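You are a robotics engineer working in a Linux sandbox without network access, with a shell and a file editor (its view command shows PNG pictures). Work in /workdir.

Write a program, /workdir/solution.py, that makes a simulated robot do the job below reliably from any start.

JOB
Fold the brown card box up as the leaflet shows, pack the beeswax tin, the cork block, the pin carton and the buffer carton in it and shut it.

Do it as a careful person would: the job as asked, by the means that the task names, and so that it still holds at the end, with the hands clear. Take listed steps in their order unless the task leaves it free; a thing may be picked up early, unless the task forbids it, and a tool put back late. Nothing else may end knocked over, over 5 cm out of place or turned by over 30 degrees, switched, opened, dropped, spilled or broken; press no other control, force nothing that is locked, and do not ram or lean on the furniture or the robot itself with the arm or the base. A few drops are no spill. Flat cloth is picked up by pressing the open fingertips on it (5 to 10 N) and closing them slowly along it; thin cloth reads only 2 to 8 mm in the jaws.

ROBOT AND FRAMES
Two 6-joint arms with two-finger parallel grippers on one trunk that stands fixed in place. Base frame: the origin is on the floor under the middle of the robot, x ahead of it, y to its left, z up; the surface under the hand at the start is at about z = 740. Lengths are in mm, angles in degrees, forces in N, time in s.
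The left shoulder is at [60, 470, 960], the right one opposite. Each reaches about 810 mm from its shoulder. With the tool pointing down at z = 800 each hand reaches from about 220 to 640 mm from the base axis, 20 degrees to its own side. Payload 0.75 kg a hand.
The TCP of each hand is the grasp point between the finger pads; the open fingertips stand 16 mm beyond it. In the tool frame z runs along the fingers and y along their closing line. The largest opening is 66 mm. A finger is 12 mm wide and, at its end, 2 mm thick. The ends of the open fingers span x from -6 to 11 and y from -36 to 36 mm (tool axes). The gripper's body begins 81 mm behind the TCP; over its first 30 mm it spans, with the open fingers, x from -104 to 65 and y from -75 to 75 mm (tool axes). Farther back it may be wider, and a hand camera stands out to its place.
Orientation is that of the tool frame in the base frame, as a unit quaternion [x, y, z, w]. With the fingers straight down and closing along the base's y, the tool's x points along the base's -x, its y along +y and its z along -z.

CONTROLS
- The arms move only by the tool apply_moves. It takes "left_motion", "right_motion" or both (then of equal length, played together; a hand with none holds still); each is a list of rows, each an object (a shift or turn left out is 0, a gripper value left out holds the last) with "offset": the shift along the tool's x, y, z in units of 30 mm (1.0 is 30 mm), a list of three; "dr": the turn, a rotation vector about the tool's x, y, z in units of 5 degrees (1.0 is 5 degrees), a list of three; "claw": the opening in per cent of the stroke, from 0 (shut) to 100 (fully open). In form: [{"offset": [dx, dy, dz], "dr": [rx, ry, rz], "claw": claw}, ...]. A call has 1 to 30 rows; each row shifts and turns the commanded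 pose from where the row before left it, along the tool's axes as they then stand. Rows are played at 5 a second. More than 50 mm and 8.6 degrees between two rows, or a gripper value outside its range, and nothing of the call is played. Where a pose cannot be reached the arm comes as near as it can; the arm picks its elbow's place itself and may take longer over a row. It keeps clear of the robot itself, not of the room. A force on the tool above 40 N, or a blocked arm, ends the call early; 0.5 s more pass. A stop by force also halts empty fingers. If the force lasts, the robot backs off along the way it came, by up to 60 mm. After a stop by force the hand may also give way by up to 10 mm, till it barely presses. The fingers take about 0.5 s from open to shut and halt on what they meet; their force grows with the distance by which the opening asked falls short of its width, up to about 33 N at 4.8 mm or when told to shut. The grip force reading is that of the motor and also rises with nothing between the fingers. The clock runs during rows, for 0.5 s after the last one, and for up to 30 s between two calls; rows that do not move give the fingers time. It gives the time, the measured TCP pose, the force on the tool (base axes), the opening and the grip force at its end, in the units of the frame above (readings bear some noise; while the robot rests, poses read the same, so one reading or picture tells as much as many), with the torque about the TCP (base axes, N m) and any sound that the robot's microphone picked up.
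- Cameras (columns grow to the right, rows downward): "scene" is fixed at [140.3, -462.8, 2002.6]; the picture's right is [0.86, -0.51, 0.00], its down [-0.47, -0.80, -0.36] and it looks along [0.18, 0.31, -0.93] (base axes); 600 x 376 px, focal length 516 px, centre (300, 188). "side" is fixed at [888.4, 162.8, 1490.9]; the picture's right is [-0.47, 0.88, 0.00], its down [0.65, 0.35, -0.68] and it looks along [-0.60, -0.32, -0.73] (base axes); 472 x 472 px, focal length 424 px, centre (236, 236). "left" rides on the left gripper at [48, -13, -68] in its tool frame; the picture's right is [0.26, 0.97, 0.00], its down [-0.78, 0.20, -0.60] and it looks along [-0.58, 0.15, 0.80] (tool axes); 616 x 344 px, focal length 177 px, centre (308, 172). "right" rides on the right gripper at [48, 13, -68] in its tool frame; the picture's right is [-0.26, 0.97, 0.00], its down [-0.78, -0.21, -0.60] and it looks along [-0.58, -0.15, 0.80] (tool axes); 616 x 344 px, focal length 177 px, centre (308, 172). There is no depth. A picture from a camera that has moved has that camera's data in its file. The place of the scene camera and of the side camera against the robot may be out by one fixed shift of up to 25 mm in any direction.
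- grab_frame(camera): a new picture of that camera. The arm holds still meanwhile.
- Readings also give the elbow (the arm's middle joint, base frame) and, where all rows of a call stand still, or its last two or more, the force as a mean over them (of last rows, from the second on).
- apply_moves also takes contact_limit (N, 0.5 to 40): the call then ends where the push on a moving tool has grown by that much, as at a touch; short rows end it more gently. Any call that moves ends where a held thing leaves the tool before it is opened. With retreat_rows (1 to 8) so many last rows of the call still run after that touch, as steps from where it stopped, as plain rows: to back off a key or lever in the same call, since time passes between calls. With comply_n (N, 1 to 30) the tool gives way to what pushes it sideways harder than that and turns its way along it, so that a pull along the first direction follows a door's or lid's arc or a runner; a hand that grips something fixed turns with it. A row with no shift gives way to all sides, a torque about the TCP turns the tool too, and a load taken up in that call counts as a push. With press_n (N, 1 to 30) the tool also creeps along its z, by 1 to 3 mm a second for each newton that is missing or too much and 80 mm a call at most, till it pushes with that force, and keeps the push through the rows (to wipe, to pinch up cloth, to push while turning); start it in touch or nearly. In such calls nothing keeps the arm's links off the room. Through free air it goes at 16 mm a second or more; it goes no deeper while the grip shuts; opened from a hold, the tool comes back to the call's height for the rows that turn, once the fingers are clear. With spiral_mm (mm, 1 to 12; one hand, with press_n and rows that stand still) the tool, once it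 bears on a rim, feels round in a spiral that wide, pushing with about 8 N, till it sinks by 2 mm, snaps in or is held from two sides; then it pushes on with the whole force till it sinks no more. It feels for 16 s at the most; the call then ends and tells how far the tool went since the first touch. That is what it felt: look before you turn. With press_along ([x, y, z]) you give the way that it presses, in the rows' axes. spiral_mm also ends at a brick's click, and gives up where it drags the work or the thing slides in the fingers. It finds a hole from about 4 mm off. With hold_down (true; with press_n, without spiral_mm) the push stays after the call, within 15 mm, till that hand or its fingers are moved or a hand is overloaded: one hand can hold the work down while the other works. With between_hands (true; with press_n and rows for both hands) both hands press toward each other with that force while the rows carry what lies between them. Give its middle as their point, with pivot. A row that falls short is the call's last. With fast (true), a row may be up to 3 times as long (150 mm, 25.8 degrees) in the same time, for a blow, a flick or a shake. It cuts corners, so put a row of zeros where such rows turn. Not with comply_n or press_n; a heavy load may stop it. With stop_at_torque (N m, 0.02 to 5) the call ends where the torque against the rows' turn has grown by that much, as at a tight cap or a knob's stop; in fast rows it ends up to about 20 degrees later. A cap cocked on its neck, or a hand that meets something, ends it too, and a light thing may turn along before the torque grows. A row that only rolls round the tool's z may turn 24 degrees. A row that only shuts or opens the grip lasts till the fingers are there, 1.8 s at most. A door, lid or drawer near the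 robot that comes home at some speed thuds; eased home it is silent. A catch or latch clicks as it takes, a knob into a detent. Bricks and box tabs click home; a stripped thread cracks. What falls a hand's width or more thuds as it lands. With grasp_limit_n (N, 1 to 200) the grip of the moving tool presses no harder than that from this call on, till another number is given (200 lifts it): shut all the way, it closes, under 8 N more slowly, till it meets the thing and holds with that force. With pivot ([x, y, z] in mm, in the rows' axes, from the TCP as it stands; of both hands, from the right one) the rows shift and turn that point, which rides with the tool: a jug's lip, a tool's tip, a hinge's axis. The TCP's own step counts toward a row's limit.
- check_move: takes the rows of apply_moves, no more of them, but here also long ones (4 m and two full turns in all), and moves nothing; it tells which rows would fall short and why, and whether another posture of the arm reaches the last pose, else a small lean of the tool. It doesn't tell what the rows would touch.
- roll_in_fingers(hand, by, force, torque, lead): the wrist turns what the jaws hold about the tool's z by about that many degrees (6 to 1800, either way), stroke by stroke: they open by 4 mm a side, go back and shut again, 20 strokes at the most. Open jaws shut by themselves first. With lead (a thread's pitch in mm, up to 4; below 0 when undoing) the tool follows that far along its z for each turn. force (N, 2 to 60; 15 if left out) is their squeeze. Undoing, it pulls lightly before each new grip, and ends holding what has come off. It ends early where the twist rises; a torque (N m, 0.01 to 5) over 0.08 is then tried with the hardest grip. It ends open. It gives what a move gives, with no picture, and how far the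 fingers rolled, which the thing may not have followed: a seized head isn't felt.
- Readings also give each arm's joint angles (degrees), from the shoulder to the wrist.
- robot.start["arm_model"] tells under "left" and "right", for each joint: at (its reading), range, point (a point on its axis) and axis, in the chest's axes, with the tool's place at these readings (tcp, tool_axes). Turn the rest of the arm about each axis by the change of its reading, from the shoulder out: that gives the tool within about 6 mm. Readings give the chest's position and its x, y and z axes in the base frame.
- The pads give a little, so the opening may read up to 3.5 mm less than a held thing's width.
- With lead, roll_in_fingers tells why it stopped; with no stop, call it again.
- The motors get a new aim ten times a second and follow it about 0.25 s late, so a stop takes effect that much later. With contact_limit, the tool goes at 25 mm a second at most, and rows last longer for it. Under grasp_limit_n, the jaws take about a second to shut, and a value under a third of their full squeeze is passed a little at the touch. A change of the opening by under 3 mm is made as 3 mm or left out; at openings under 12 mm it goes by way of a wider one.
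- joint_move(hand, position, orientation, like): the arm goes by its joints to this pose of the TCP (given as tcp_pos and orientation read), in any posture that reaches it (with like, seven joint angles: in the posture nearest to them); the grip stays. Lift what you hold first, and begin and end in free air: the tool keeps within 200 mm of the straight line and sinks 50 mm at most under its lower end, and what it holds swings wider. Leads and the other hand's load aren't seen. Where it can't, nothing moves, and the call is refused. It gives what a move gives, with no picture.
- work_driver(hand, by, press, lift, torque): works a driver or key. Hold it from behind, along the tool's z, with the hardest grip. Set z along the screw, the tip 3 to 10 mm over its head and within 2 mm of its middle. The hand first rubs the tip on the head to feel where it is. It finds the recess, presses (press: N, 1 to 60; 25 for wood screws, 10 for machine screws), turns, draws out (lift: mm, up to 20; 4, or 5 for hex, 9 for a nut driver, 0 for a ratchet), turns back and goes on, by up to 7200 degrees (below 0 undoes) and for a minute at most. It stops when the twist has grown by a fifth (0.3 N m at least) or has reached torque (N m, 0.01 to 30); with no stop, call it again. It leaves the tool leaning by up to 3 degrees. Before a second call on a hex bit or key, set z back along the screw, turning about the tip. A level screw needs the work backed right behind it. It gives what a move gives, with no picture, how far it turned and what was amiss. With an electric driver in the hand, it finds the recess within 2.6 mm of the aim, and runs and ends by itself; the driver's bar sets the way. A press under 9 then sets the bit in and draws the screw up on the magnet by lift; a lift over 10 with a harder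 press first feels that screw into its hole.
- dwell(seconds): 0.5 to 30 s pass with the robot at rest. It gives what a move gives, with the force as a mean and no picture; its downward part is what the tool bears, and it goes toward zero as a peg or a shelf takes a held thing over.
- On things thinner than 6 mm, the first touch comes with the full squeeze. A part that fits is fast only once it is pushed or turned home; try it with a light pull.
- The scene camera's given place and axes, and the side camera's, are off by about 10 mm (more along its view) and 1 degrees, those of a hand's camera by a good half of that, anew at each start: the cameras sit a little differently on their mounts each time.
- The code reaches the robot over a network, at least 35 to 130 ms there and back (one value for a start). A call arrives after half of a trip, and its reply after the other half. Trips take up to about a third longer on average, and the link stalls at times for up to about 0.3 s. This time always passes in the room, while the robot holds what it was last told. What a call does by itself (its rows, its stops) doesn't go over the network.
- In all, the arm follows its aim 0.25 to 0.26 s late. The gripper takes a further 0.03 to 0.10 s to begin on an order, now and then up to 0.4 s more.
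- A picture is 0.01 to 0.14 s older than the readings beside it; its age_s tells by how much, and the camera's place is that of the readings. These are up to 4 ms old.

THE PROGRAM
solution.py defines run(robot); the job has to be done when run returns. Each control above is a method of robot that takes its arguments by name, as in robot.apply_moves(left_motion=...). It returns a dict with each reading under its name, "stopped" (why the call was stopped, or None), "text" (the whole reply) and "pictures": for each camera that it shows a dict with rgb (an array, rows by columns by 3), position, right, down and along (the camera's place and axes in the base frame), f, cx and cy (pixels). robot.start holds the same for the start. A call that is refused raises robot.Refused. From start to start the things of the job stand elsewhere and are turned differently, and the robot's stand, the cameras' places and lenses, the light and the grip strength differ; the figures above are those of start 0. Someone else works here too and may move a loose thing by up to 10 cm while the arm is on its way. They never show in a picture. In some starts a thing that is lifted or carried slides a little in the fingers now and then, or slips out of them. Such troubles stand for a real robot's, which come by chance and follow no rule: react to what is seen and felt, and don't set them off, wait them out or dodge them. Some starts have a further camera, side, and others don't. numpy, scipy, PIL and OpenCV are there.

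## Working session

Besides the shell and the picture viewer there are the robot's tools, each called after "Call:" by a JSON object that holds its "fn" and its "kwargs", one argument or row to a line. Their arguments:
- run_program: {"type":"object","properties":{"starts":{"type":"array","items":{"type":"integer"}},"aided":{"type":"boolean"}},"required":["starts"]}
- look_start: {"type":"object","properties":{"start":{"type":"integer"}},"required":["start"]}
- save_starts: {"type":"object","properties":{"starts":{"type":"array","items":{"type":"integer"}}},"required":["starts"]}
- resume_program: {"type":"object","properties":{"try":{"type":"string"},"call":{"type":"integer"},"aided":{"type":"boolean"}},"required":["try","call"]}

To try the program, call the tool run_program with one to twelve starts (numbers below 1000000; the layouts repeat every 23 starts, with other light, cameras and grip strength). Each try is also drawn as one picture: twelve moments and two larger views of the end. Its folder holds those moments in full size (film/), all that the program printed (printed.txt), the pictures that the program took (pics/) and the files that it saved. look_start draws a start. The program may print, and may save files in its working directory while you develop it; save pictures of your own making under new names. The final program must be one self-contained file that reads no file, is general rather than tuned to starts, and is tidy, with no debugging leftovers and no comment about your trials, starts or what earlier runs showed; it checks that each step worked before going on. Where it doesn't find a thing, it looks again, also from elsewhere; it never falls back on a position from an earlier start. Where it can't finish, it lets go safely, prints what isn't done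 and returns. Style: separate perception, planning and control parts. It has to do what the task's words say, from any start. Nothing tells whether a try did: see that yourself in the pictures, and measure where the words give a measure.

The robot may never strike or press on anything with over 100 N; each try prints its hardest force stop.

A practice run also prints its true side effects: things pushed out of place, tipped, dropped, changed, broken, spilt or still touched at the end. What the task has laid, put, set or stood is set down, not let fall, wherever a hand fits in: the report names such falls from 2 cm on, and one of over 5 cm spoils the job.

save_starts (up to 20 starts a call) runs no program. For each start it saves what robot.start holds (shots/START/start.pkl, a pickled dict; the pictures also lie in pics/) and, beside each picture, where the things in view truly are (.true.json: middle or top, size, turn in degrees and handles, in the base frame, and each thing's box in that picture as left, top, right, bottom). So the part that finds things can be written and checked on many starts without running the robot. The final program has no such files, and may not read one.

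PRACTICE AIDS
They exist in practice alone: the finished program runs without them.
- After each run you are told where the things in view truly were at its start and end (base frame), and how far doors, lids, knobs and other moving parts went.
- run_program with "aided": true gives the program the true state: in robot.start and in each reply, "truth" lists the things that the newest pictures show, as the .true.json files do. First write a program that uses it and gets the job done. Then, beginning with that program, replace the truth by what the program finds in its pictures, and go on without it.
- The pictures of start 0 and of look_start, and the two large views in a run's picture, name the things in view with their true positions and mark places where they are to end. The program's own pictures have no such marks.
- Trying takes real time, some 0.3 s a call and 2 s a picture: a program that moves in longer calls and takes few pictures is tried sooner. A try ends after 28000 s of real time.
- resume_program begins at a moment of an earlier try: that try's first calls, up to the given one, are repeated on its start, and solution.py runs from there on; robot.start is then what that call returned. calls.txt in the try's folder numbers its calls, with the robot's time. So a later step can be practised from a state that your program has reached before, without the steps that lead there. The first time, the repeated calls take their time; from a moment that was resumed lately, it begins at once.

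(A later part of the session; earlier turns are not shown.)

```bash
cd /workdir; ./P 093 | grep -v "  fit\|close_in\|^#[0-9]* \(swing\|take_over\|tuck\|press\)" | cut -c1-150 | head -90
```

```text
== 16 pack the beeswax tin @ 307 t=942 real=0 
#313 take_hold:55 L(-21.4,106.8,28.4) e(-1.8,0.5,0.4) w2.4 R(-19.4,-106.7,28.0) e(0.3,0.1,-0.0) P(0,3,-9) w2.0  | box=279,-39,1 
#323 pick_up:105 L(44.8,268.9,16.1) e(0.1,-0.3,1.6) w64.3  |  
#324 take_hold:55 L(46.3,269.0,16.1) e(1.6,-0.2,1.5) w49.0  | beeswax=384,228,758/y-87 
#325 carry:115 L(45.1,270.8,51.7) e(0.3,1.5,0.7) w49.0  | beeswax=383,230,794/y-87 
  PRINT DROP beeswax tin 0.75
#328 carry:115 L(2.6,179.5,50.1) e(-0.6,119.5,-0.9)  | beeswax=345,145,754/y-162/t11 the held thing left the tool
#329 carry:117  |  
  PRINT Interrupted: the held thing left the tool
  PRINT Interrupted: the beeswax tin does not stay where it is seen
  PRINT Interrupted: the beeswax tin does not stay where it is seen
  PRINT Interrupted: the beeswax tin does not stay where it is seen
  PRINT Interrupted: the beeswax tin does not stay where it is seen
  PRINT Interrupted: the beeswax tin does not stay where it is seen
== FAILED could not pack the beeswax tin
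== 17 pack the cork block @ 483 t=1314 real=205 
#490 pick_up:105 L(-41.0,260.9,14.5) e(0.9,-2.3,0.2)  |  
#491 take_hold:55 L(-39.2,259.2,14.8) e(2.8,-4.0,0.5) w35.0  | cork=303,225,758/y-78 
#492 carry:115 L(-41.9,260.7,51.7) e(0.0,-2.4,0.7) w35.0  | cork=300,227,795/y-78 
  PRINT DROP cork block 0.3
#495 carry:115 L(-18.4,199.3,49.9) e(-8.4,198.8,-1.1)  | beeswax=345,145,754/y-163/t11 cork=301,171,767/y-94/t90 the held thing left the tool
#496 carry:117  |  
  PRINT Interrupted: the held thing left the tool
  PRINT Interrupted: the cork block does not stay where it is seen
  PRINT Interrupted: the cork block does not stay where it is seen
  PRINT Interrupted: the cork block does not stay where it is seen
  PRINT Interrupted: the cork block does not stay where it is seen
  PRINT Interrupted: the cork block does not stay where it is seen
== FAILED could not pack the cork block
== 18 pack the pin carton @ 635 t=1686 real=464 
#640 pick_up:105 R(-34.9,-353.8,14.8) e(-0.3,0.7,-0.1) w64.3  |  
#641 take_hold:55 R(-35.7,-353.9,14.5) e(-1.1,0.6,-0.4) w35.0  | pin=313,-394,758/y-172 
  PRINT DROP pin carton 1
#644 carry:115 R(-33.3,-352.2,52.8) e(1.3,2.3,1.8)  | pin=314,-393,758/y-172 the held thing left the tool
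#645 carry:117  |  
  PRINT Interrupted: the held thing left the tool
#660 pick_up:105 R(-33.1,-351.2,14.8) e(0.5,0.9,-0.0) w63.6  |  
#661 take_hold:55 R(-34.5,-352.1,13.6) e(-0.9,0.0,-1.2) w35.0  | pin=315,-393,758/y-172 
#662 carry:115 R(-32.0,-351.3,52.0) e(1.6,0.8,1.0) w35.0  | pin=317,-392,796/y-172 
  PRINT DROP pin carton 0.62
#665 carry:115 R(29.1,-195.8,51.1) e(-5.9,-189.8,0.1)  | pin=375,-237,749/y101 the held thing left the tool
#666 carry:117  |  
  PRINT Interrupted: the held thing left the tool
#682 pick_up:105 R(29.6,-194.7,5.7) e(1.4,-0.5,0.1)  |  
#683 take_hold:55 R(31.2,-194.1,5.7) e(3.0,0.1,0.1) w35.0  | pin=378,-236,749/y101 
#684 carry:115 R(29.1,-194.1,50.6) e(0.9,0.1,-0.4) w35.0  | pin=376,-236,794/y101 
#685 carry:115 R(34.4,-5.6,49.3) e(-0.6,-1.6,-1.7) w35.0  | pin=379,-48,792/y91/t1 
#686 carry:115 R(33.8,-6.4,37.1) e(-1.2,-2.4,-3.9) w35.0  | pin=378,-49,780/y91/t1 
#688 carry:115 R(33.8,-5.9,9.0) e(-0.7,-0.6,-0.6) w35.0  | pin=379,-48,752/y91 
#690 put_in:150 R(35.2,-4.9,81.7) e(0.7,0.3,2.7)  |  
== 19 pack the buffer carton @ 695 t=1792 real=525 
#700 pick_up:105 R(-52.1,-272.6,16.4) e(0.8,0.6,1.2)  |  
#701 take_hold:55 R(-52.1,-272.9,15.2) e(0.7,0.3,-0.0) w34.7  | buffer=295,-314,758/y-161 
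#702 carry:115 R(-51.7,-272.3,52.0) e(1.2,0.9,1.0) w34.7  | buffer=295,-313,795/y-161 
  PRINT DROP buffer carton 0.45
#705 carry:115 R(-26.2,-217.5,51.5) e(-16.2,-156.5,0.5)  | buffer=320,-260,758/y-119 the held thing left the tool
#706 carry:117  |  
  PRINT Interrupted: the held thing left the tool
#720 pick_up:105 R(-24.7,-216.9,14.7) e(1.2,0.2,-0.1)  |  
#721 take_hold:55 R(-23.1,-214.5,15.2) e(2.8,2.7,0.3) w34.7  | buffer=321,-260,758/y-118 
#722 carry:115 R(-25.2,-216.3,50.2) e(0.7,0.9,-0.8) w34.7  | buffer=319,-262,793/y-118/t1 
  PRINT DROP buffer carton 0.9
#725 carry:115 R(-9.0,-66.9,70.3) e(1.0,-6.9,19.3)  | buffer=335,-114,752/y-89 the held thing left the tool
#726 carry:117  |  
  PRINT Interrupted: the held thing left the tool
#740 pick_up:105 R(-7.9,-70.8,9.0) e(2.1,-0.0,0.4) w45.6  |  
#741 take_hold:55 R(-7.5,-69.0,9.0) e(2.5,1.7,0.5) w34.7  | buffer=338,-113,752/y-89/t1 
#742 carry:115 R(-9.6,-70.5,71.5) e(0.4,0.3,0.5) w34.7  | buffer=336,-114,815/y-88 
#743 carry:115 R(-8.5,-59.1,51.0) e(1.5,-0.1,-0.0) w34.7  | buffer=337,-103,794/y-89 
#744 carry:115 R(-10.5,-59.2,40.8) e(-0.5,-0.2,-0.2) w34.7  | buffer=335,-103,784/y-89 
#746 carry:115 R(-11.9,-59.2,8.6) e(-1.7,-0.5,-1.3) w34.7  | buffer=333,-103,752/y-89 
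#748 put_in:150 R(-10.7,-58.1,79.8) e(-0.5,0.6,0.8)  |  
== 20 shut the lid @ 753 t=1888 real=581 
#759 take_hold:55 L(5.3,105.2,26.8) e(1.2,-1.2,-0.2) w2.0  | box=344,-44,0 pin=379,-51,752/y90 buffer=333,-104,752/y-90 
#786 shut:100 R(-94.0,-134.2,79.7) e(-0.7,1.4,-1.0)  |  
#787 shut:101 L(6.3,136.6,126.9) e(2.8,-0.4,4.7)  |  
== DONE @ 790
```

```bash
cd /workdir && ls && wc -l src/* && cat src/p6_pack.py
```

```text
B
L
LL
P
R
S
__pycache__
an1.py
an2.py
an3.py
an4.py
an5.py
avg.npy
avg.py
col.py
dev.py
dry.py
dv.py
ed.py
ex.py
ex1.py
fits.pkl
geo0.py
kin.py
mont.py
old
old_p2_see.py
pics
pv.py
rect.py
runs
shots
sol_089.py
solution.py
src
start0
t1.py
t10.py
t11.py
t12.py
t13.py
t14.py
t15.py
t16.py
t17.py
t18.py
t2.py
t3.py
t4.py
t5.py
t6.py
t7.py
t8.py
t9.py
v
vf.py
      0 src/__pycache__
      9 src/head.txt
     55 src/p0_base.py
    209 src/p1_model.py
    593 src/p2_see.py
    265 src/p3_control.py
    244 src/p4_plan.py
    355 src/p5_fold.py
    163 src/p6_pack.py
    101 src/p7_shut.py
    111 src/p8_job.py
   2105 totalwc: src/__pycache__: Is a directory
```

```bash
cd /workdir && cat P && cat S && cat R && ./P 093 | head -150
```

```text
#!/bin/bash
# P RUN : short packing log
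cut -c1-${2:-170} runs/$1*/log.txt | grep -v "get_clear\|let_go\|lift:\|hover:\|hand_shot\|  FIT\|  gl \| pic \|approach\|pinch\|drag" | sed 's/base ([^)]*) off([^)]*)//; s/ P([^)]*)//' | awk '/locate:/{n++;next} {if(n)printf "[%d looks] ",n; n=0; print}'
#!/bin/bash
# summary of all starts of a run
for d in /workdir/runs/$1*; do echo "##### $(basename $d)"; grep -h "${2:-^==\|FIT\|REFUSED\|PRINT\|reach}" $d/log.txt | cut -c1-${3:-220}; done
#!/bin/bash
# R 'args of develop' : write the dev stub
printf "import sys; sys.path.insert(0,'/workdir')\nfrom dv import *\n$2\ndef run(robot): develop(robot,$1)\n" > /workdir/solution.py
== 16 pack the beeswax tin @ 307 t=942 real=0 
#313 take_hold:55 L(-21.4,106.8,28.4) e(-1.8,0.5,0.4) w2.4 R(-19.4,-106.7,28.0) e(0.3,0.1,-0.0) P(0,3,-9) w2.0  | box=279,-39,1 
[1 looks]   fit 3 0.57 11   beeswax 0.57/11 (1.4,-2.5,87.0,-0.3)
#321 close_in:92 L(34.6,266.1,43.2) e(0.8,-2.2,-1.5) w64.3  |  
  fit 6 0.78 12   beeswax 0.78/12 (1.5,-0.2,87.0,-0.5)
#323 pick_up:105 L(44.8,268.9,16.1) e(0.1,-0.3,1.6) w64.3  |  
#324 take_hold:55 L(46.3,269.0,16.1) e(1.6,-0.2,1.5) w49.0  | beeswax=384,228,758/y-87 
#325 carry:115 L(45.1,270.8,51.7) e(0.3,1.5,0.7) w49.0  | beeswax=383,230,794/y-87 
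  PRINT DROP beeswax tin 0.75
#328 carry:115 L(2.6,179.5,50.1) e(-0.6,119.5,-0.9)  | beeswax=345,145,754/y-162/t11 the held thing left the tool
#329 carry:117  |  
  PRINT Interrupted: the held thing left the tool
[1 looks]   fit 3 0.52 12   beeswax 0.52/12 (0.2,-1.4,-18.0,3.6)
#341 close_in:92 L(0.5,194.0,44.7) e(0.3,0.8,0.0)  |  
  fit 3 0.49 12   beeswax 0.49/12 (2.4,-8.0,-18.0,-4.5)
#343 close_in:92 L(2.1,187.1,36.3) e(-0.3,0.6,-0.3)  |  
[1 looks]   fit 3 0.52 12   beeswax 0.52/12 (-0.0,-1.7,-18.0,3.6)
#347 close_in:92 L(-0.9,193.8,43.2) e(-0.8,0.9,-1.5)  |  
[1 looks]   fit 3 0.51 12   beeswax 0.51/12 (-0.1,-1.7,-18.0,3.6)
#351 close_in:92 L(-0.4,192.6,45.8) e(-0.2,-0.3,1.1)  |  
[1 looks]   fit 3 0.50 12   beeswax 0.50/12 (0.4,-2.1,-18.0,3.6)
#355 close_in:92 L(0.2,192.6,43.0) e(-0.1,0.1,-1.6)  |  
[1 looks]   fit 3 0.51 12   beeswax 0.51/12 (-0.1,-2.0,-18.0,3.6)
#359 close_in:92 L(-0.1,193.0,43.7) e(0.1,0.4,-1.1)  |  
  PRINT Interrupted: the beeswax tin does not stay where it is seen
[1 looks]   fit 3 0.52 12   beeswax 0.52/12 (-0.1,-1.9,-18.0,3.6)
#370 close_in:92 L(-1.3,193.8,43.6) e(-1.3,1.0,-1.1)  |  
[1 looks]   fit 3 0.50 12   beeswax 0.50/12 (0.6,-2.2,-18.0,3.6)
#374 close_in:92 L(1.5,193.6,43.3) e(0.9,1.1,-1.3)  |  
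[1 looks]   fit 3 0.51 12   beeswax 0.51/12 (0.8,-1.7,-18.0,3.6)
#378 close_in:92 L(-0.2,193.6,43.7) e(-1.0,0.7,-0.9)  |  
[1 looks]   fit 3 0.52 12   beeswax 0.52/12 (0.5,-1.7,-18.0,3.6)
#382 close_in:92 L(0.3,192.4,44.8) e(-0.2,-0.5,0.2)  |  
[1 looks]   fit 3 0.48 12   beeswax 0.48/12 (1.2,-2.2,-18.0,3.4)
#386 close_in:92 L(1.3,193.2,43.6) e(0.2,0.7,-0.9)  |  
[1 looks]   fit 3 0.50 12   beeswax 0.50/12 (0.9,-2.1,-18.0,3.5)
#390 close_in:92 L(0.1,193.1,45.4) e(-0.7,0.5,0.8)  |  
  PRINT Interrupted: the beeswax tin does not stay where it is seen
[1 looks]   fit 3 0.51 12   beeswax 0.51/12 (0.5,-1.8,-18.0,3.6)
#401 close_in:92 L(1.2,194.4,45.0) e(1.5,1.5,0.3)  |  
[1 looks]   fit 3 0.50 12   beeswax 0.50/12 (3.2,-2.3,-18.0,-0.1)
#405 close_in:92 L(2.1,192.3,41.1) e(-0.3,-0.0,0.2)  |  
[1 looks]   fit 3 0.49 12   beeswax 0.49/12 (1.0,-2.1,-18.0,3.5)
#409 close_in:92 L(1.0,193.2,44.2) e(0.8,0.7,-0.4)  |  
[1 looks]   fit 3 0.50 12   beeswax 0.50/12 (1.2,-2.1,-18.0,3.6)
#413 close_in:92 L(-0.9,193.9,43.9) e(-1.2,1.3,-0.8)  |  
[1 looks]   fit 3 0.50 12   beeswax 0.50/12 (0.5,-2.4,-18.0,3.6)
#417 close_in:92 L(-0.0,192.3,44.9) e(0.4,0.0,0.2)  |  
  fit 2 0.49 18   beeswax 0.49/18 (5.5,-15.1,-18.0,8.1)
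#419 close_in:92 L(0.7,177.5,48.9) e(0.1,-0.0,-0.3)  |  
  PRINT Interrupted: the beeswax tin does not stay where it is seen
[1 looks]   fit 3 0.52 12   beeswax 0.52/12 (1.2,-1.5,-18.0,3.5)
#430 close_in:92 L(0.8,193.6,44.3) e(0.1,0.5,-0.3)  |  
[1 looks]   fit 3 0.51 12   beeswax 0.51/12 (1.1,-2.2,-18.0,3.5)
#434 close_in:92 L(1.3,193.0,44.6) e(0.7,0.5,0.1)  |  
[1 looks]   fit 3 0.50 12   beeswax 0.50/12 (0.8,-2.0,-18.0,3.6)
#438 close_in:92 L(0.4,192.0,43.3) e(0.1,-0.6,-1.4)  |  
[1 looks]   fit 3 0.51 12   beeswax 0.51/12 (0.7,-2.3,-18.0,3.6)
#442 close_in:92 L(-1.4,194.0,43.5) e(-1.6,1.7,-1.1)  |  
[1 looks]   fit 3 0.50 12   beeswax 0.50/12 (1.0,-2.0,-18.0,3.6)
#446 close_in:92 L(-0.4,192.7,44.1) e(-0.9,0.1,-0.5)  |  
  fit 2 0.49 11   beeswax 0.49/11 (2.7,-7.6,-18.0,-4.4)
#448 close_in:92 L(2.5,188.2,36.4) e(0.3,1.2,-0.2)  |  
  PRINT Interrupted: the beeswax tin does not stay where it is seen
[1 looks]   fit 3 0.52 12   beeswax 0.52/12 (0.4,-1.7,-18.0,3.7)
#459 close_in:92 L(0.5,193.9,43.4) e(0.6,0.8,-1.3)  |  
  fit 2 0.48 12   beeswax 0.48/12 (2.7,-8.3,-18.0,-4.3)
#461 close_in:92 L(1.9,186.7,36.3) e(-0.4,0.2,-0.5)  |  
[1 looks]   fit 3 0.53 12   beeswax 0.53/12 (0.7,-1.9,-18.0,3.7)
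#465 close_in:92 L(-1.1,191.4,44.2) e(-1.4,-1.5,-0.6)  |  
[1 looks]   fit 3 0.51 12   beeswax 0.51/12 (0.7,-1.7,-18.0,3.7)
#469 close_in:92 L(0.2,194.2,44.2) e(-0.1,1.0,-0.5)  |  
  fit 2 0.48 11   beeswax 0.48/11 (2.7,-8.1,-18.0,-4.7)
#471 close_in:92 L(2.9,186.4,36.4) e(0.6,-0.3,-0.0)  |  
[1 looks]   fit 3 0.52 12   beeswax 0.52/12 (0.4,-1.6,-18.0,3.7)
#475 close_in:92 L(1.0,194.9,44.7) e(1.0,1.7,0.0)  |  
  PRINT Interrupted: the beeswax tin does not stay where it is seen
== FAILED could not pack the beeswax tin
== 17 pack the cork block @ 483 t=1314 real=205 
[2 looks]   fit 6 0.71 13   cork 0.71/13 (0.1,-0.7,0.0,-0.1)
#488 close_in:92 L(-41.5,271.2,46.6) e(1.9,1.4,0.2)  |  
  fit 8 0.72 17   cork 0.72/17 (0.5,-1.8,0.5,-0.7)
#490 pick_up:105 L(-41.0,260.9,14.5) e(0.9,-2.3,0.2)  |  
#491 take_hold:55 L(-39.2,259.2,14.8) e(2.8,-4.0,0.5) w35.0  | cork=303,225,758/y-78 
#492 carry:115 L(-41.9,260.7,51.7) e(0.0,-2.4,0.7) w35.0  | cork=300,227,795/y-78 
  PRINT DROP cork block 0.3
#495 carry:115 L(-18.4,199.3,49.9) e(-8.4,198.8,-1.1)  | beeswax=345,145,754/y-163/t11 cork=301,171,767/y-94/t90 the held thing left the tool
#496 carry:117  |  
  PRINT Interrupted: the held thing left the tool
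[1 looks]   fit 4 0.51 15   cork 0.51/15 (2.6,0.9,4.2,-9.0)
#508 close_in:92 L(-40.4,221.5,46.0) e(-0.3,-0.4,1.0)  |  
  fit 5 0.52 22   cork 0.52/22 (-14.5,26.0,-84.1,-9.6)
#510 close_in:92 L(-65.2,238.9,45.5) e(0.8,0.9,1.0)  |  
  fit 8 0.55 29   cork 0.55/29 (-31.8,22.3,6.9,-18.1)
#512 close_in:92 L(-72.5,245.0,36.6) e(-0.8,1.5,-0.7)  |  
  fit 5 0.51 21   cork 0.51/21 (-81.7,65.5,-83.5,-18.4)
#514 close_in:92 L(-114.4,276.3,35.9) e(0.8,-2.0,0.2)  | cork=300,172,767/y-90/t90 
  fit 3 0.48 14   cork 0.48/14 (-4.1,63.3,-86.8,-16.9)
#516 close_in:92 L(-69.2,276.3,74.9) e(-12.7,0.2,37.6)  |  
#517 close_in:92 L(-57.6,276.2,36.2) e(-1.2,0.2,-1.0)  |  
  fit 11 0.57 37   cork 0.57/37 (-31.1,24.6,2.8,-17.6)
#519 close_in:92 L(-71.2,248.4,62.2) e(0.7,1.6,24.4)  |  
#520 close_in:92 L(-70.6,249.5,37.5) e(1.4,2.7,-0.2)  |  
  fit 5 0.51 21   cork 0.51/21 (-77.0,71.5,-88.0,-15.0)
  PRINT Interrupted: the cork block does not stay where it is seen
#529 close_in:92 L(-111.1,284.7,40.5) e(0.4,-0.3,1.5)  |  
  fit 4 0.50 17   cork 0.50/17 (-16.1,87.3,-86.6,-9.3)
#531 close_in:92 L(-78.4,295.4,81.1) e(-10.1,-4.4,36.4)  |  
#532 close_in:92 L(-69.3,299.3,43.9) e(-1.0,-0.5,-0.9)  |  
  fit 8 0.52 36   cork 0.52/36 (-29.6,23.6,3.3,-19.7)
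#534 close_in:92 L(-72.6,245.8,50.1) e(0.9,0.2,15.7)  |  
#535 close_in:92 L(-72.4,246.5,33.6) e(1.2,0.9,-0.8)  |  
  fit 6 0.49 24   cork 0.49/24 (-80.3,65.3,-86.3,-16.8)
#537 close_in:92 L(-113.2,277.5,37.8) e(1.5,-1.6,0.5)  | cork=300,173,767/y-90/t90 
  fit 5 0.56 18   cork 0.56/18 (-13.9,63.8,3.4,-10.2)
#539 close_in:92 L(-57.5,287.4,43.3) e(0.3,0.6,-0.5)  |  
[1 looks]   fit 4 0.50 17   cork 0.50/17 (3.3,-1.5,1.9,-9.1)
#543 close_in:92 L(-42.1,222.0,45.7) e(-1.5,0.6,0.7)  |  
  fit 3 0.55 14   cork 0.55/14 (-25.4,-41.7,1.9,-11.1)
  PRINT Interrupted: the cork block does not stay where it is seen
#552 close_in:92 L(-68.6,181.1,46.4) e(0.9,-0.3,3.4)  | beeswax=345,145,754/y-164/t11 cork=300,172,767/y-90/t90 
#553 close_in:92 L(-72.0,179.7,42.3) e(-2.5,-1.7,-0.7)  | beeswax=344,146,753/y-164/t11 cork=300,172,769/y-91/t89 
#554 close_in:92 L(-73.1,181.5,39.5) e(-3.6,0.1,-3.5)  | beeswax=344,146,749/y-164 cork=299,175,769/y-92/t89 
  fit 6 0.55 21   cork 0.55/21 (19.4,0.9,46.6,-18.1)
#556 close_in:92 L(-27.0,216.9,39.9) e(-1.7,0.1,-0.1)  | cork=298,170,766/y-89/t90 
  fit 4 0.52 14   cork 0.52/14 (-50.2,34.5,-0.2,-15.6)
#558 close_in:92 L(-89.4,253.6,38.1) e(0.1,-1.0,-1.7)  | cork=300,166,765/y-101/t87 
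  fit 2 0.51 13   cork 0.51/13 (-30.5,-25.4,19.0,-9.0)
#560 close_in:92 L(-69.9,190.1,48.1) e(2.5,-1.0,3.6)  | cork=301,166,765/y-101/t84 
#561 close_in:92 L(-68.7,189.6,47.4) e(3.7,-1.5,2.9)  | cork=301,165,766/y-101/t82 
#562 close_in:92 L(-68.8,188.5,47.4) e(3.6,-2.6,3.0)  |  
  fit 4 0.60 12   cork 0.60/12 (8.4,-91.8,-76.7,-15.9)
#564 close_in:92 L(-21.2,116.6,54.5) e(-4.4,1.7,-7.1)  | cork=300,164,765/y-101/t87 
#565 close_in:92 L(-21.9,116.8,54.0) e(-5.0,1.9,-7.6)  |  
#566 close_in:92 L(-21.6,116.5,54.2) e(-4.7,1.6,-7.4)  |  
  fit 5 0.56 17   cork 0.56/17 (51.5,-13.0,-70.7,-14.5)
#568 close_in:92 L(-5.0,175.4,80.7) e(-3.8,-15.2,43.1)  |  
#569 close_in:92 L(-2.6,191.0,33.5) e(-1.4,0.4,-4.0)  |  
#570 close_in:92 L(-3.1,190.9,32.8) e(-2.0,0.3,-4.7)  |  
#571 close_in:92 L(-3.2,190.9,31.7) e(-2.1,0.3,-5.8)  |  
  fit 3 0.51 12   cork 0.51/12 (-23.0,-8.4,-3.7,-14.5)
  PRINT Interrupted: the cork block does not stay where it is seen
#580 close_in:92 L(-62.7,206.2,36.5) e(1.7,0.6,-1.1)  |  
  fit 5 0.57 15   cork 0.57/15 (4.8,-39.4,8.2,-14.7)
#582 close_in:92 L(-38.6,175.6,38.2) e(-0.2,0.7,0.9)  |  
  fit 6 0.71 12   cork 0.71/12 (12.0,-88.8,-77.5,-14.1)
#584 close_in:92 L(-13.7,116.3,59.9) e(0.4,-0.6,-2.6)  |  
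  fit 4 0.54 15   cork 0.54/15 (63.8,-88.9,-78.1,-15.7)
#586 close_in:92 L(39.9,116.4,61.2) e(2.2,-0.1,0.4)  |  
  fit 5 0.49 19   cork 0.49/19 (54.6,-54.1,-76.5,-14.3)
```

```bash
cd /workdir && cat src/p6_pack.py && cat src/p8_job.py
```

```text
from p5_fold import *

# ----------------------------------------------------------------------------
# Planning: packing. An item's place is its x, y, heading and the height of its top.
# ----------------------------------------------------------------------------

SLOTS = {"beeswax tin": (3, 62), "cork block": (-10, 1.5), "pin carton": (35, -6), "buffer carton": (-10, -61)}
HOLD = vec(47, 90)          # half the floor that the flap and the wings leave free
HOLD_MIDDLE = vec(6, 0)
GRIP_DEPTH = 12.0           # of the fingertips, under an item's top
GRIP_FORCE = 20
ARC = [(180, 42), (145, 62), (68, 62), (55, 42)]    # an item's height over the floor as it is carried in, by Y
TILTS = 20, 10, 0           # of the fingers along an item: more spares reach, less keeps the wrist bent
LEANS = 0, 6, -6, 12, -12, 18, -18      # across it


def grip(place, tilt, lean=0):
    """The open hand round an item."""
    return goal_at(place, (tilt / 10, 0, place[3] - TABLE - GRIP_DEPTH + abs(lean) / 4), tool(tilt, lean, EY), STROKE)


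def off_stand(goal):
    """How far the gripper's body stays from the robot's stand."""
    corners = goal.tip + BODY @ goal.rot.T
    return np.maximum(*(corners - STAND_EDGE)[:, [0, 2]].T).min()


class Packer(Worker):

    def __init__(self, rig, eyes):
        super().__init__(rig, eyes)
        self.stowed = {}        # outlines, in the frame of the box, of the items that lie well in it
        self.tried = []         # the item, swing and tilt of each grip so far
        self.fallen = set()     # items that have not been set down where they lie

    def in_box(self, name):
        """An item's place in the frame of the box."""
        place, box = self.eyes.belief[name], self.eyes.place
        return vec(*(turn(EZ, -box[2])[:2, :2] @ (place[:2] - box[:2])), place[2] - box[2], place[3] - TABLE)

    def note_if_stowed(self, name):
        """Note an item that has been seen lying in the box, out of the lid's way."""
        x, y, heading, top = self.in_box(name)
        outline = ITEMS[name].outline @ turn(EZ, heading)[:2, :2].T + (x, y)
        if top < CARD + ITEM_HEIGHT + 6 and (np.abs(outline - HOLD_MIDDLE) < HOLD + (3, 2.5)).all():
            self.stowed[name] = outline

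    def slot(self, name):
        """The free spot on the floor that is nearest to an item's usual one."""
        half = ITEMS[name].outline.max(0)[::-1]

        def cost(spot):
            gaps = [np.maximum(other.min(0) - spot - half, spot - half - other.max(0)).max() for other in self.stowed.values()]
            return sum(max(6.5 - gap, 0) ** 2 for gap in gaps) + 2 * np.linalg.norm(spot - SLOTS[name])
        spots = itertools.product(*(np.arange(m - s, m + s + 0.1, 0.5) for m, s in zip(HOLD_MIDDLE, HOLD - half)))
        return min(map(np.array, spots), key=cost)

    def by_box(self, name):
        return (np.abs(self.in_box(name)[:2]) < (110, 165)).all()

    def over_floor(self, name, spot, height):
        """The place of an item that is some height over a spot on the box's floor."""
        x, y, top = self.goal((*spot, CARD + ITEM_HEIGHT + height), np.eye(3)).tip
        return vec(x, y, self.eyes.place[2] - 90 * SIGN[ITEMS[name].hand], top)

    def best_grip(self, name):
        """The easiest grip to take an item and set it down, other than those that failed. Gives its swing and tilt too."""
        item, place, laid = ITEMS[name], self.eyes.belief[name], self.over_floor(name, SLOTS[name], 0)
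        arm = self.rig[item.hand]
        offset = place[:2] - arm.chain.points[0][:2]
        outward = laid[2] if self.by_box(name) else np.degrees(np.arctan2(*offset[::-1]))
        heading = outward + (0 if item.round else wrap(place[2] - outward, 180))

        def cost(goal):
            return max(arm.strain(goal), 1.5) + max(18 - arm.wrist_bend(goal), 0) / 6 + max(10 - off_stand(goal), 0) / 6

        laying = {tilt: cost(grip(laid, tilt)) - tilt / 100 for tilt in TILTS}
        grips = []
        for swing, tilt, lean in itertools.product((0, 30, -30, 60, -60) if item.round else (0, 180), TILTS, LEANS):
            goal = grip(vec(*place[:2], heading + swing, place[3]), tilt, lean)
            drawback = abs(lean) / 20 + abs(swing) / 600 + self.tried.count((name, swing, tilt)) / 3
            grips.append((cost(goal) + laying[tilt] + drawback, goal, swing, tilt))
        return min(grips, key=lambda entry: entry[0])[1:]

    def close_in(self, name):
        """Bring the hand over an item till it shows where the hand is aimed. Gives the grip and its tilt."""
        eyes = self.eyes
        for _ in range(6):
            eyes.locate(name)
            aim = self.best_grip(name)[0]
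            near = aim.moved(-(58 if self.by_box(name) else 32) * aim.rot[:, 2])
            self.rig.travel({ITEMS[name].hand: [near.moved(50 * EZ), near]}, straight=True, within=3)
            if eyes.spot(name, aim.tip[:2], (90, 90)):
                goal, swing, tilt = self.best_grip(name)
                if np.linalg.norm(goal.tip - aim.tip) < 8 and np.linalg.norm(rotvec_of(goal.rot @ aim.rot.T)) < 0.25:
                    eyes.seen.discard(name)
                    self.tried.append((name, swing, tilt))
                    return goal, tilt
        raise Failed(f"the {name} does not stay where it is seen")

    def pick_up(self, name, goal):
        item, rig = ITEMS[name], self.rig
        hand, gap = item.hand, item.width + 10 if self.by_box(name) else STROKE
        try:
            rig.move({hand: [goal.moved(-back * goal.rot[:, 2]).opened(gap) for back in (24, 0)]}, step=5, contact_limit=13)
        except Failed:
            if rig[hand].tip[2] > goal.tip[2] + 6:
                raise
            goal = rig[hand].goal.moved(3 * EZ)     # the fingertips have met what the item lies on
        self.take_hold({hand: goal.opened(0)}, item.width, grasp_limit_n=GRIP_FORCE)

    def carry(self, name, path, **options):
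        arm = self.rig[ITEMS[name].hand]
        try:
            self.rig.move({arm.hand: path}, carrying=True, **options)
        except Failed:
            self.rig.wait(1.5)      # empty fingers shut meanwhile
            raise
        finally:
            self.eyes.last_places[name] = arm.tip[:2]
            if arm.gap < ITEMS[name].width - 6:
                arm.trail = []
                self.fallen.add(name)
        if not arm.trail:
            raise Failed(f"the {name} has slipped out")

    def put_in(self, name, tilt):
        """Carry the held item low over the wall, see how it sits in the fingers and set it down."""
        item, rig, eyes = ITEMS[name], self.rig, self.eyes
        hand, s, slot = item.hand, SIGN[item.hand], self.slot(name)
        carry, place = partial(self.carry, name), partial(self.over_floor, name)

        def above(spot, height):
            return grip(place(spot, height), tilt).opened(0)

        start, out = rig[hand].goal, s * self.in_box(name)[1]
        carry(start.moved((above(slot, table(out, ARC[::-1])).tip - start.tip) * EZ), step=12)
        arc = [above((slot[0], s * y), height) for y, height in ARC if s * slot[1] < y < out]
        carry(rig[hand].glide(*arc, above(slot, 42), straight=True), step=20)
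        rig[hand].learn_sag(again=False)
        carry(above(slot, 32), step=12)
        held, spot, lower = place(slot, 32) + np.insert(rig[hand].tip - rig[hand].goal.tip, 2, 0), slot, 0
        if eyes.confirm(name, held, held=True):
            spot, lower = slot - (eyes.belief[name] - held)[:2] @ turn(EZ, eyes.place[2])[:2, :2], (held - eyes.belief[name])[3]
        rig[hand].learn_sag(again=False)
        carry([above(spot, 24 + lower), above(spot, 4 + lower), above(spot, lower).pushing(-2 * EZ)], step=5)
        if rig[hand].tip[2] > rig[hand].goal.tip[2] + 8:
            raise Failed(f"the {name} does not go down to the floor")
        self.let_go([hand], item.width + 6, 30 * EZ)
        rig.move({hand: [above(spot, 65).opened(item.width + 6), above(spot, 70).opened(STROKE)]}, rest=2)
        if eyes.confirm(name, place(slot, 0)):
            self.note_if_stowed(name)

    def pack(self, name):
        self.eyes.expect()
        goal, tilt = self.close_in(name)
        if name not in self.fallen:
            self.note_if_stowed(name)
        self.fallen.discard(name)
        if name not in self.stowed:
            self.pick_up(name, goal)
            self.put_in(name, tilt)
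        self.lift(ITEMS[name].hand, height=100)
from p7_shut import *

# ----------------------------------------------------------------------------
# The job
# ----------------------------------------------------------------------------


@dataclass
class Step:
    name: str
    action: callable
    done: callable = None       # tells from the belief whether it has worked
    x: float = None             # how far from the robot the box has to be for it
    leeway: float = 1.0         # in that place
    tries: int = 3


class Job:
    def __init__(self, robot):
        self.rig = Rig(robot)
        self.eyes = Lookout(self.rig)
        self.folder, self.packer, self.shutter = (kind(self.rig, self.eyes) for kind in (Folder, Packer, Shutter))
        self.room, self.site = None, USUAL_SITE

    def get_ready(self):
        self.eyes.first_look()
        self.room = Room(obstacles(self.eyes.scene.view(self.eyes.belief)))
        self.site = self.room.site()

    def bring_to(self, x, leeway):
        """Move the box to its site, at some distance from the robot."""
        site = vec(x, *self.site[1:])
        for slack, newtons in ((1.0, 5), (1.1, 5), (1.3, 7), (1.6, 9), (2.0, 0)):
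            if (np.abs(self.eyes.place - site) < leeway * slack * vec(8, 12, 4.5)).all():
                return
            if newtons:
                way = self.room.way(self.eyes.place, site)
                sides_up = min(self.eyes.angle(hand + " side") for hand in HANDS) > 70
                self.perform(partial(self.folder.drag, way) if sides_up else partial(self.folder.slide, way, newtons))
        raise Failed("the box does not slide to its site")

    def perform(self, action):
        """Do something to the box, get clear of it if that goes wrong, and see what has come of it."""
        try:
            action()
        except Failed as trouble:
            print("Interrupted:", trouble)
            self.folder.get_clear()
            self.eyes.survey(troubled=True)
        else:
            self.eyes.survey()

    def steps(self):
        """The steps in the leaflet's order."""
        eyes, folder, packer, angle = self.eyes, self.folder, self.packer, self.eyes.angle

        def folded(crease, least):
            return lambda: angle(crease) > least

        def bend():
            return angle("wall top") + angle("inner wall")

        yield Step("find the blank", self.get_ready)
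        yield Step("calibrate", eyes.calibrate, x=self.site[0])
        for hand in HANDS:
            yield Step(f"fold the {hand} side up", partial(folder.fold_up, hand, hand + " side", 0, 150),
                       folded(hand + " side", 81), self.site[0])
        for hand in HANDS:
            yield Step(f"fold the {hand} front ear in", partial(folder.fold_ear, hand, "front", 146),
                       folded(hand + " front ear", 68), 341)
        yield Step("fold the front wall up", folder.raise_front_wall, folded("front wall", 35), 338)
        yield Step("bend the wall top", folder.bend_wall_top, lambda: bend() > 35, 354)
        yield Step("roll the inner wall in", folder.roll_inner_wall, lambda: eyes.belief.latched and self.rig.clicks, 354)
        for hand in HANDS:
            yield Step(f"fold the {hand} back ear in", partial(folder.fold_ear, hand, "back", 148),
                       folded(hand + " back ear", 70), 329)
        yield Step("fold the back wall up", folder.raise_back_wall, folded("back wall", 35), 332)
        for hand in HANDS:
            yield Step(f"fold the {hand} wing in", partial(folder.fold_up, hand, hand + " wing", 174, 155),
                       folded(hand + " wing", 90), 255)
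        yield Step("set the box on its base", folder.set_on_base, lambda: eyes.belief.root == "base", 282)
        yield Step("fold the flap", folder.fold_flap, folded("flap", 45), 282)
        for name in ITEMS:
            yield Step(f"pack the {name}", partial(packer.pack, name), lambda: name in packer.stowed,
                       344, 2 if packer.stowed else 1, tries=6)
        yield Step("shut the lid", self.shutter.shut, lambda: angle("back wall") + angle("lid") > 174, 344, 2.5)

    def attempt(self, step):
        for tries in itertools.count():
            if step.done() if step.done else tries:
                return
            if tries == step.tries:
                raise Failed(f"could not {step.name}")
            if step.x:
                self.bring_to(step.x, step.leeway)
            self.perform(step.action) if step.done else step.action()


def run(robot):
    job = Job(robot)
    steps = job.steps()
    for step in steps:
        try:
            job.attempt(step)
        except (Failed, robot.Refused, np.linalg.LinAlgError) as trouble:
            job.folder.get_clear()
            print(f"Stopped: {trouble}.")
            print("Not done:", "; ".join(left.name for left in (step, *steps)))
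            return
        print("Done:", step.name)
    print("The box is folded, packed and shut.")
```

```bash
cd /workdir && cat src/p4_plan.py
```

```text
from p3_control import *

# ----------------------------------------------------------------------------
# Planning: poses and places. A place is an x, a y and a heading on the table.
# ----------------------------------------------------------------------------

USUAL_SITE = vec(340, -40, 0)


def tool(lean_x, lean_y, closing):
    """Tool axes for fingers that point down, but by some degrees toward +X and +Y."""
    z = unit([np.tan(np.radians(lean_x)), np.tan(np.radians(lean_y)), -1])
    y = unit(closing - z * (z @ closing))
    return np.column_stack([np.cross(y, z), y, z])


def goal_at(place, point, rot, gap=0.0, force=(0, 0, 0), finger=None):
    """A goal given in the frame of a place. With finger, the tip on that side is at the point."""
    frame, point = turn(EZ, place[2]), np.array(point, float)
    if finger is not None:
        point -= np.sign(rot[:, 1] @ finger) * gap / 2 * rot[:, 1]
    return Goal(vec(place[0], place[1], TABLE) + frame @ point, frame @ rot, gap, frame @ np.array(force, float))


def ray(degrees, level=EX):
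    """The direction that is so many degrees up from a level one."""
    return cosd(degrees) * level + sind(degrees) * EZ


def sweep(start, end, step):
    """Values after the start, up to the end, at most a step apart."""
    return np.linspace(start, end, int(abs(end - start) / step) + 2)[1:]


def both(function):
    return {hand: function(hand) for hand in HANDS}


class Room:
    """Where the flat blank can lie without touching anything else on the table."""

    def __init__(self, obstacles):
        self.tree = cKDTree(np.vstack([obstacles[:, :2], [(2000, 0)]]))
        self.outline = np.vstack([np.linspace(start, end, 6) for _, start, end, _ in CUTS])
        self.finger_spots = np.array([(0, 163), (0, -163), (77, 152), (77, -152)])

    def clearance(self, place, points):
        return self.tree.query(points @ turn(EZ, place[2])[:2, :2].T + place[:2])[0].min()

    def site(self):
        """The place for the work: within easy reach, and with room for the fingers."""
        def cost(place):
            tight = max(14 - self.clearance(place, self.outline), 0)
            cramped = max(14 - self.clearance(place, self.finger_spots), 0)
            return tight ** 2 + cramped ** 2 + np.sum(((place - USUAL_SITE) / vec(3, 20, 2)) ** 2)
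        return min(map(np.array, itertools.product(range(328, 341, 3), range(-130, 31, 5), range(-6, 7, 2))), key=cost)

    def way(self, start, end):
        """Places to slide the blank through."""
        def through(middle):
            return np.vstack([np.linspace(start, middle, 5)[1:], np.linspace(middle, end, 5)[1:]])

        def cost(detour):
            places = through((start + end) / 2 + detour)
            return (sum(max(12 - self.clearance(place, self.outline), 0) ** 2 for place in places)
                    + np.sum((detour / vec(20, 20, 8)) ** 2))
        detours = map(np.array, itertools.product((-20, 0, 20), (-30, -15, 0, 15, 30), (-8, 0, 8)))
        return through((start + end) / 2 + min(detours, key=cost))


# ----------------------------------------------------------------------------
# Planning: looking
# ----------------------------------------------------------------------------

class Lookout:
    """Takes the hands where they see well, and keeps the belief up to date."""

    def __init__(self, rig):
        self.rig = rig
        self.belief = first_belief()
        self.seen = set()       # items whose places are known
        self.last_places = {}   # x and y near which items have been
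        self.expect()

    @property
    def place(self):
        return self.belief["box"]

    def angle(self, crease):
        return self.belief[crease][0]

    def accept(self, fit):
        self.belief = fit.belief
        for hand in HANDS:
            self.rig[hand].calibrate(np.radians(self.belief[hand + " joints"]))

    def park(self):
        """Take both arms out of the scene camera's view."""
        self.rig.travel(both(lambda h: Goal(vec(260, SIGN[h] * 680, 1000),
                                            turn(EZ, SIGN[h] * 35) @ tool(0, 0, EY), STROKE)), within=30)

    def hover(self):
        """Take both hands to where their cameras see the whole box."""
        x = self.place[0] + (120 if self.belief.root == "lid" else 20)
        middle = (np.clip(x, 320, 440), np.clip(self.place[1], -130, 30), 0)
        self.rig.travel(both(lambda h: goal_at(middle, (0, SIGN[h] * 140, 175),
                                               tool(0, -15 * SIGN[h], SIGN[h] * EX), STROKE)))
        for hand in HANDS:
            if self.rig[hand].adrift:
                self.rig.anchor(hand)

    def hand_shots(self):
        return [self.rig.shot(hand) for hand in HANDS]

    def expecting(self, outcome, drift):
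        """The belief after an outcome: a place, a root panel or angles of creases."""
        belief = self.belief.shifted()
        belief.loosen("box", drift)
        for name in CREASES:
            belief.loosen(name, drift[2] * (0.35 if self.angle(name) < 8 else 1.5))
        for name, value in outcome.items():
            if name == "root":
                belief.root = value
            else:
                belief.set(name, value, drift if name == "box" else min(3 + abs(value) / 6, 7))
        if belief.latched:
            for name, value in LATCHED.items():
                belief.set(name, value, 1.0)
        return belief

    def expect(self, *outcomes, unsure=(), drift=(4, 4, 2)):
        """Note the outcomes that the next moves may have, and creases that may end at any angle."""
        self.outlook = list(outcomes) or [{}], unsure, vec(*drift)

    def glance(self, *outcomes, drift=(1, 1, 0.5)):
        """Make sure, from where the hands are, that the box has stayed in its place."""
        priors = [self.expecting(outcome, drift) for outcome in outcomes or [{}]]
        fit = best_fit(priors, self.hand_shots(), ["box"], tries=100, reach=20 + 5 * drift[0])
        if fit.match.support()[0] < GOOD_FIT - 0.05 * bool(outcomes):
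            if not outcomes:
                self.expect()
            raise Failed("the box is not where it was")
        self.accept(fit)

    def survey(self, troubled=False):
        """Find the box again, and with it what has come of the last moves."""
        outcomes, unsure, drift = self.outlook
        if troubled:
            outcomes, drift = [outcome for outcome in outcomes if outcome] + [{}], 2 * drift
        priors = [self.expecting(outcome, drift) for outcome in outcomes]
        self.belief = priors[0]
        self.hover()
        shots = self.hand_shots()
        fit = best_fit(priors, shots, ["box"])
        if fit.match.support()[0] < GOOD_FIT:
            fit = self.search(priors, shots)
        for crease in unsure:
            found = {name: fit.belief[name] for name in ("box", *CREASES)} | {"root": fit.belief.root}
            angles = [found[crease], *range(0, 121, 20)]
            fit = best_fit([self.expecting(found | {crease: a}, drift) for a in angles], shots, ["box"], tries=100)
        self.accept(fit)
        self.expect()

    def search(self, priors, shots):
        """Look for the box far round where it was expected."""
        def widely(shots):
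            return max((find_box(prior, shots, prior["box"], (100, 100, 24)) for prior in priors),
                       key=lambda fit: fit.worth)
        fit = widely(shots)
        if fit.match.support()[0] < GOOD_FIT:
            self.park()
            self.belief = widely([self.rig.shot("scene")]).belief
            self.hover()
            fit = fit_edges(self.expecting({}, (6, 6, 2)), self.hand_shots(), ["box"])
        if fit.match.support()[0] < GOOD_FIT - 0.04:
            raise Failed("the box cannot be made out")
        return fit

    def first_look(self):
        """Find the blank and what stands round it, and where each camera sees its fingertips."""
        self.park()
        scene = self.rig.shot("scene")
        self.accept(find_box(self.belief, [scene], (330, -70, 0), (100, 100, 36)))
        self.hover()
        shots = self.hand_shots()
        self.mind_fingers(shots)
        self.accept(fit_edges(self.expecting({}, (1, 1, 0.5)), shots, ["box"], tries=1500))
        self.scene = scene

    def mind_fingers(self, shots):
        for shot in shots:
            self.belief.measure(shot.finger_corners, shot.find_finger_corners(self.belief), 2.0)

    def calibrate(self):
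        """Look at the blank in the postures of the work, to learn the arms' true angles."""
        middle = (USUAL_SITE[0], np.clip(self.place[1], -55, 55), 0)
        for x, lean_x, lean_y in ((0, 0, 12), (-15, -40, 0), (30, 35, 0)):
            self.rig.travel(both(lambda h: goal_at(middle, (x, SIGN[h] * 115, 75),
                                                   tool(lean_x, -SIGN[h] * lean_y, EY), STROKE)))
            shots = self.hand_shots()
            if lean_x <= 0:
                self.mind_fingers(shots)
            fit = fit_edges(self.belief, shots, ["box"], tries=1000)
            if fit.match.support()[0] >= GOOD_FIT:
                self.accept(fit)

    def spot(self, name, centre, half):
        """Look for an item in a range of x and y, from where its hand is."""
        self.seen.discard(name)
        fit = find_item(self.belief, self.rig.shot(ITEMS[name].hand), name, centre, half)
        if fit:
            self.accept(fit)
            self.seen.add(name)
            self.last_places[name] = self.belief[name][:2]
        return name in self.seen

    def locate(self, name):
        """Look for an item from one place after another, unless its place is known."""
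        hand, last = ITEMS[name].hand, self.last_places.get(name)
        ranges = [((x, SIGN[hand] * y), (190, 260)) for x, y in ((420, 290), (370, 160), (360, 420), (520, 330), (480, 170))]
        ranges += [(self.place[:2] + (0, SIGN[hand] * y), (75, 99)) for y in (40, 200)]
        if last is not None:
            ranges[:0] = [(last, (75, 75))]
            ranges[2:2] = [(last + shift, (99, 99)) for shift in ((0, 60), (0, -60))]
        for (x, y), half in ranges:
            if name not in self.seen:
                back, height = (90, 220) if max(half) > 100 else (45, 170)
                self.rig.travel({hand: goal_at((max(x - back, 265), y, 0), (0, 0, height), tool(15, 0, EY), STROKE)}, within=30)
                self.spot(name, vec(x, y), half)
        if name not in self.seen:
            raise Failed(f"the {name} cannot be found")

    def confirm(self, name, place, held=False):
        """Whether an item shows about at a place over the box. It may have slid along or down between the fingers."""
        doubts = 4, 5, 0.1 if ITEMS[name].round else 4, 3 if held else 1.5
        box = self.expecting({}, (2, 2, 1))
        priors = [box.having(name, place - (0, along, 0, down), doubts) for along in (0, 13, -13) for down in {0, 9 * held}]
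        fit = best_fit(priors, [self.rig.shot(ITEMS[name].hand)], ["box", name], tries=200, reach=24)
        if fit.match.support(list(PANELS))[0] < GOOD_FIT - 0.07:
            raise Failed("the box is not where it was")
        shows = fit.match.support([name])[0] > GOOD_FIT - 0.05
        if shows:
            self.accept(fit)
        return shows
```

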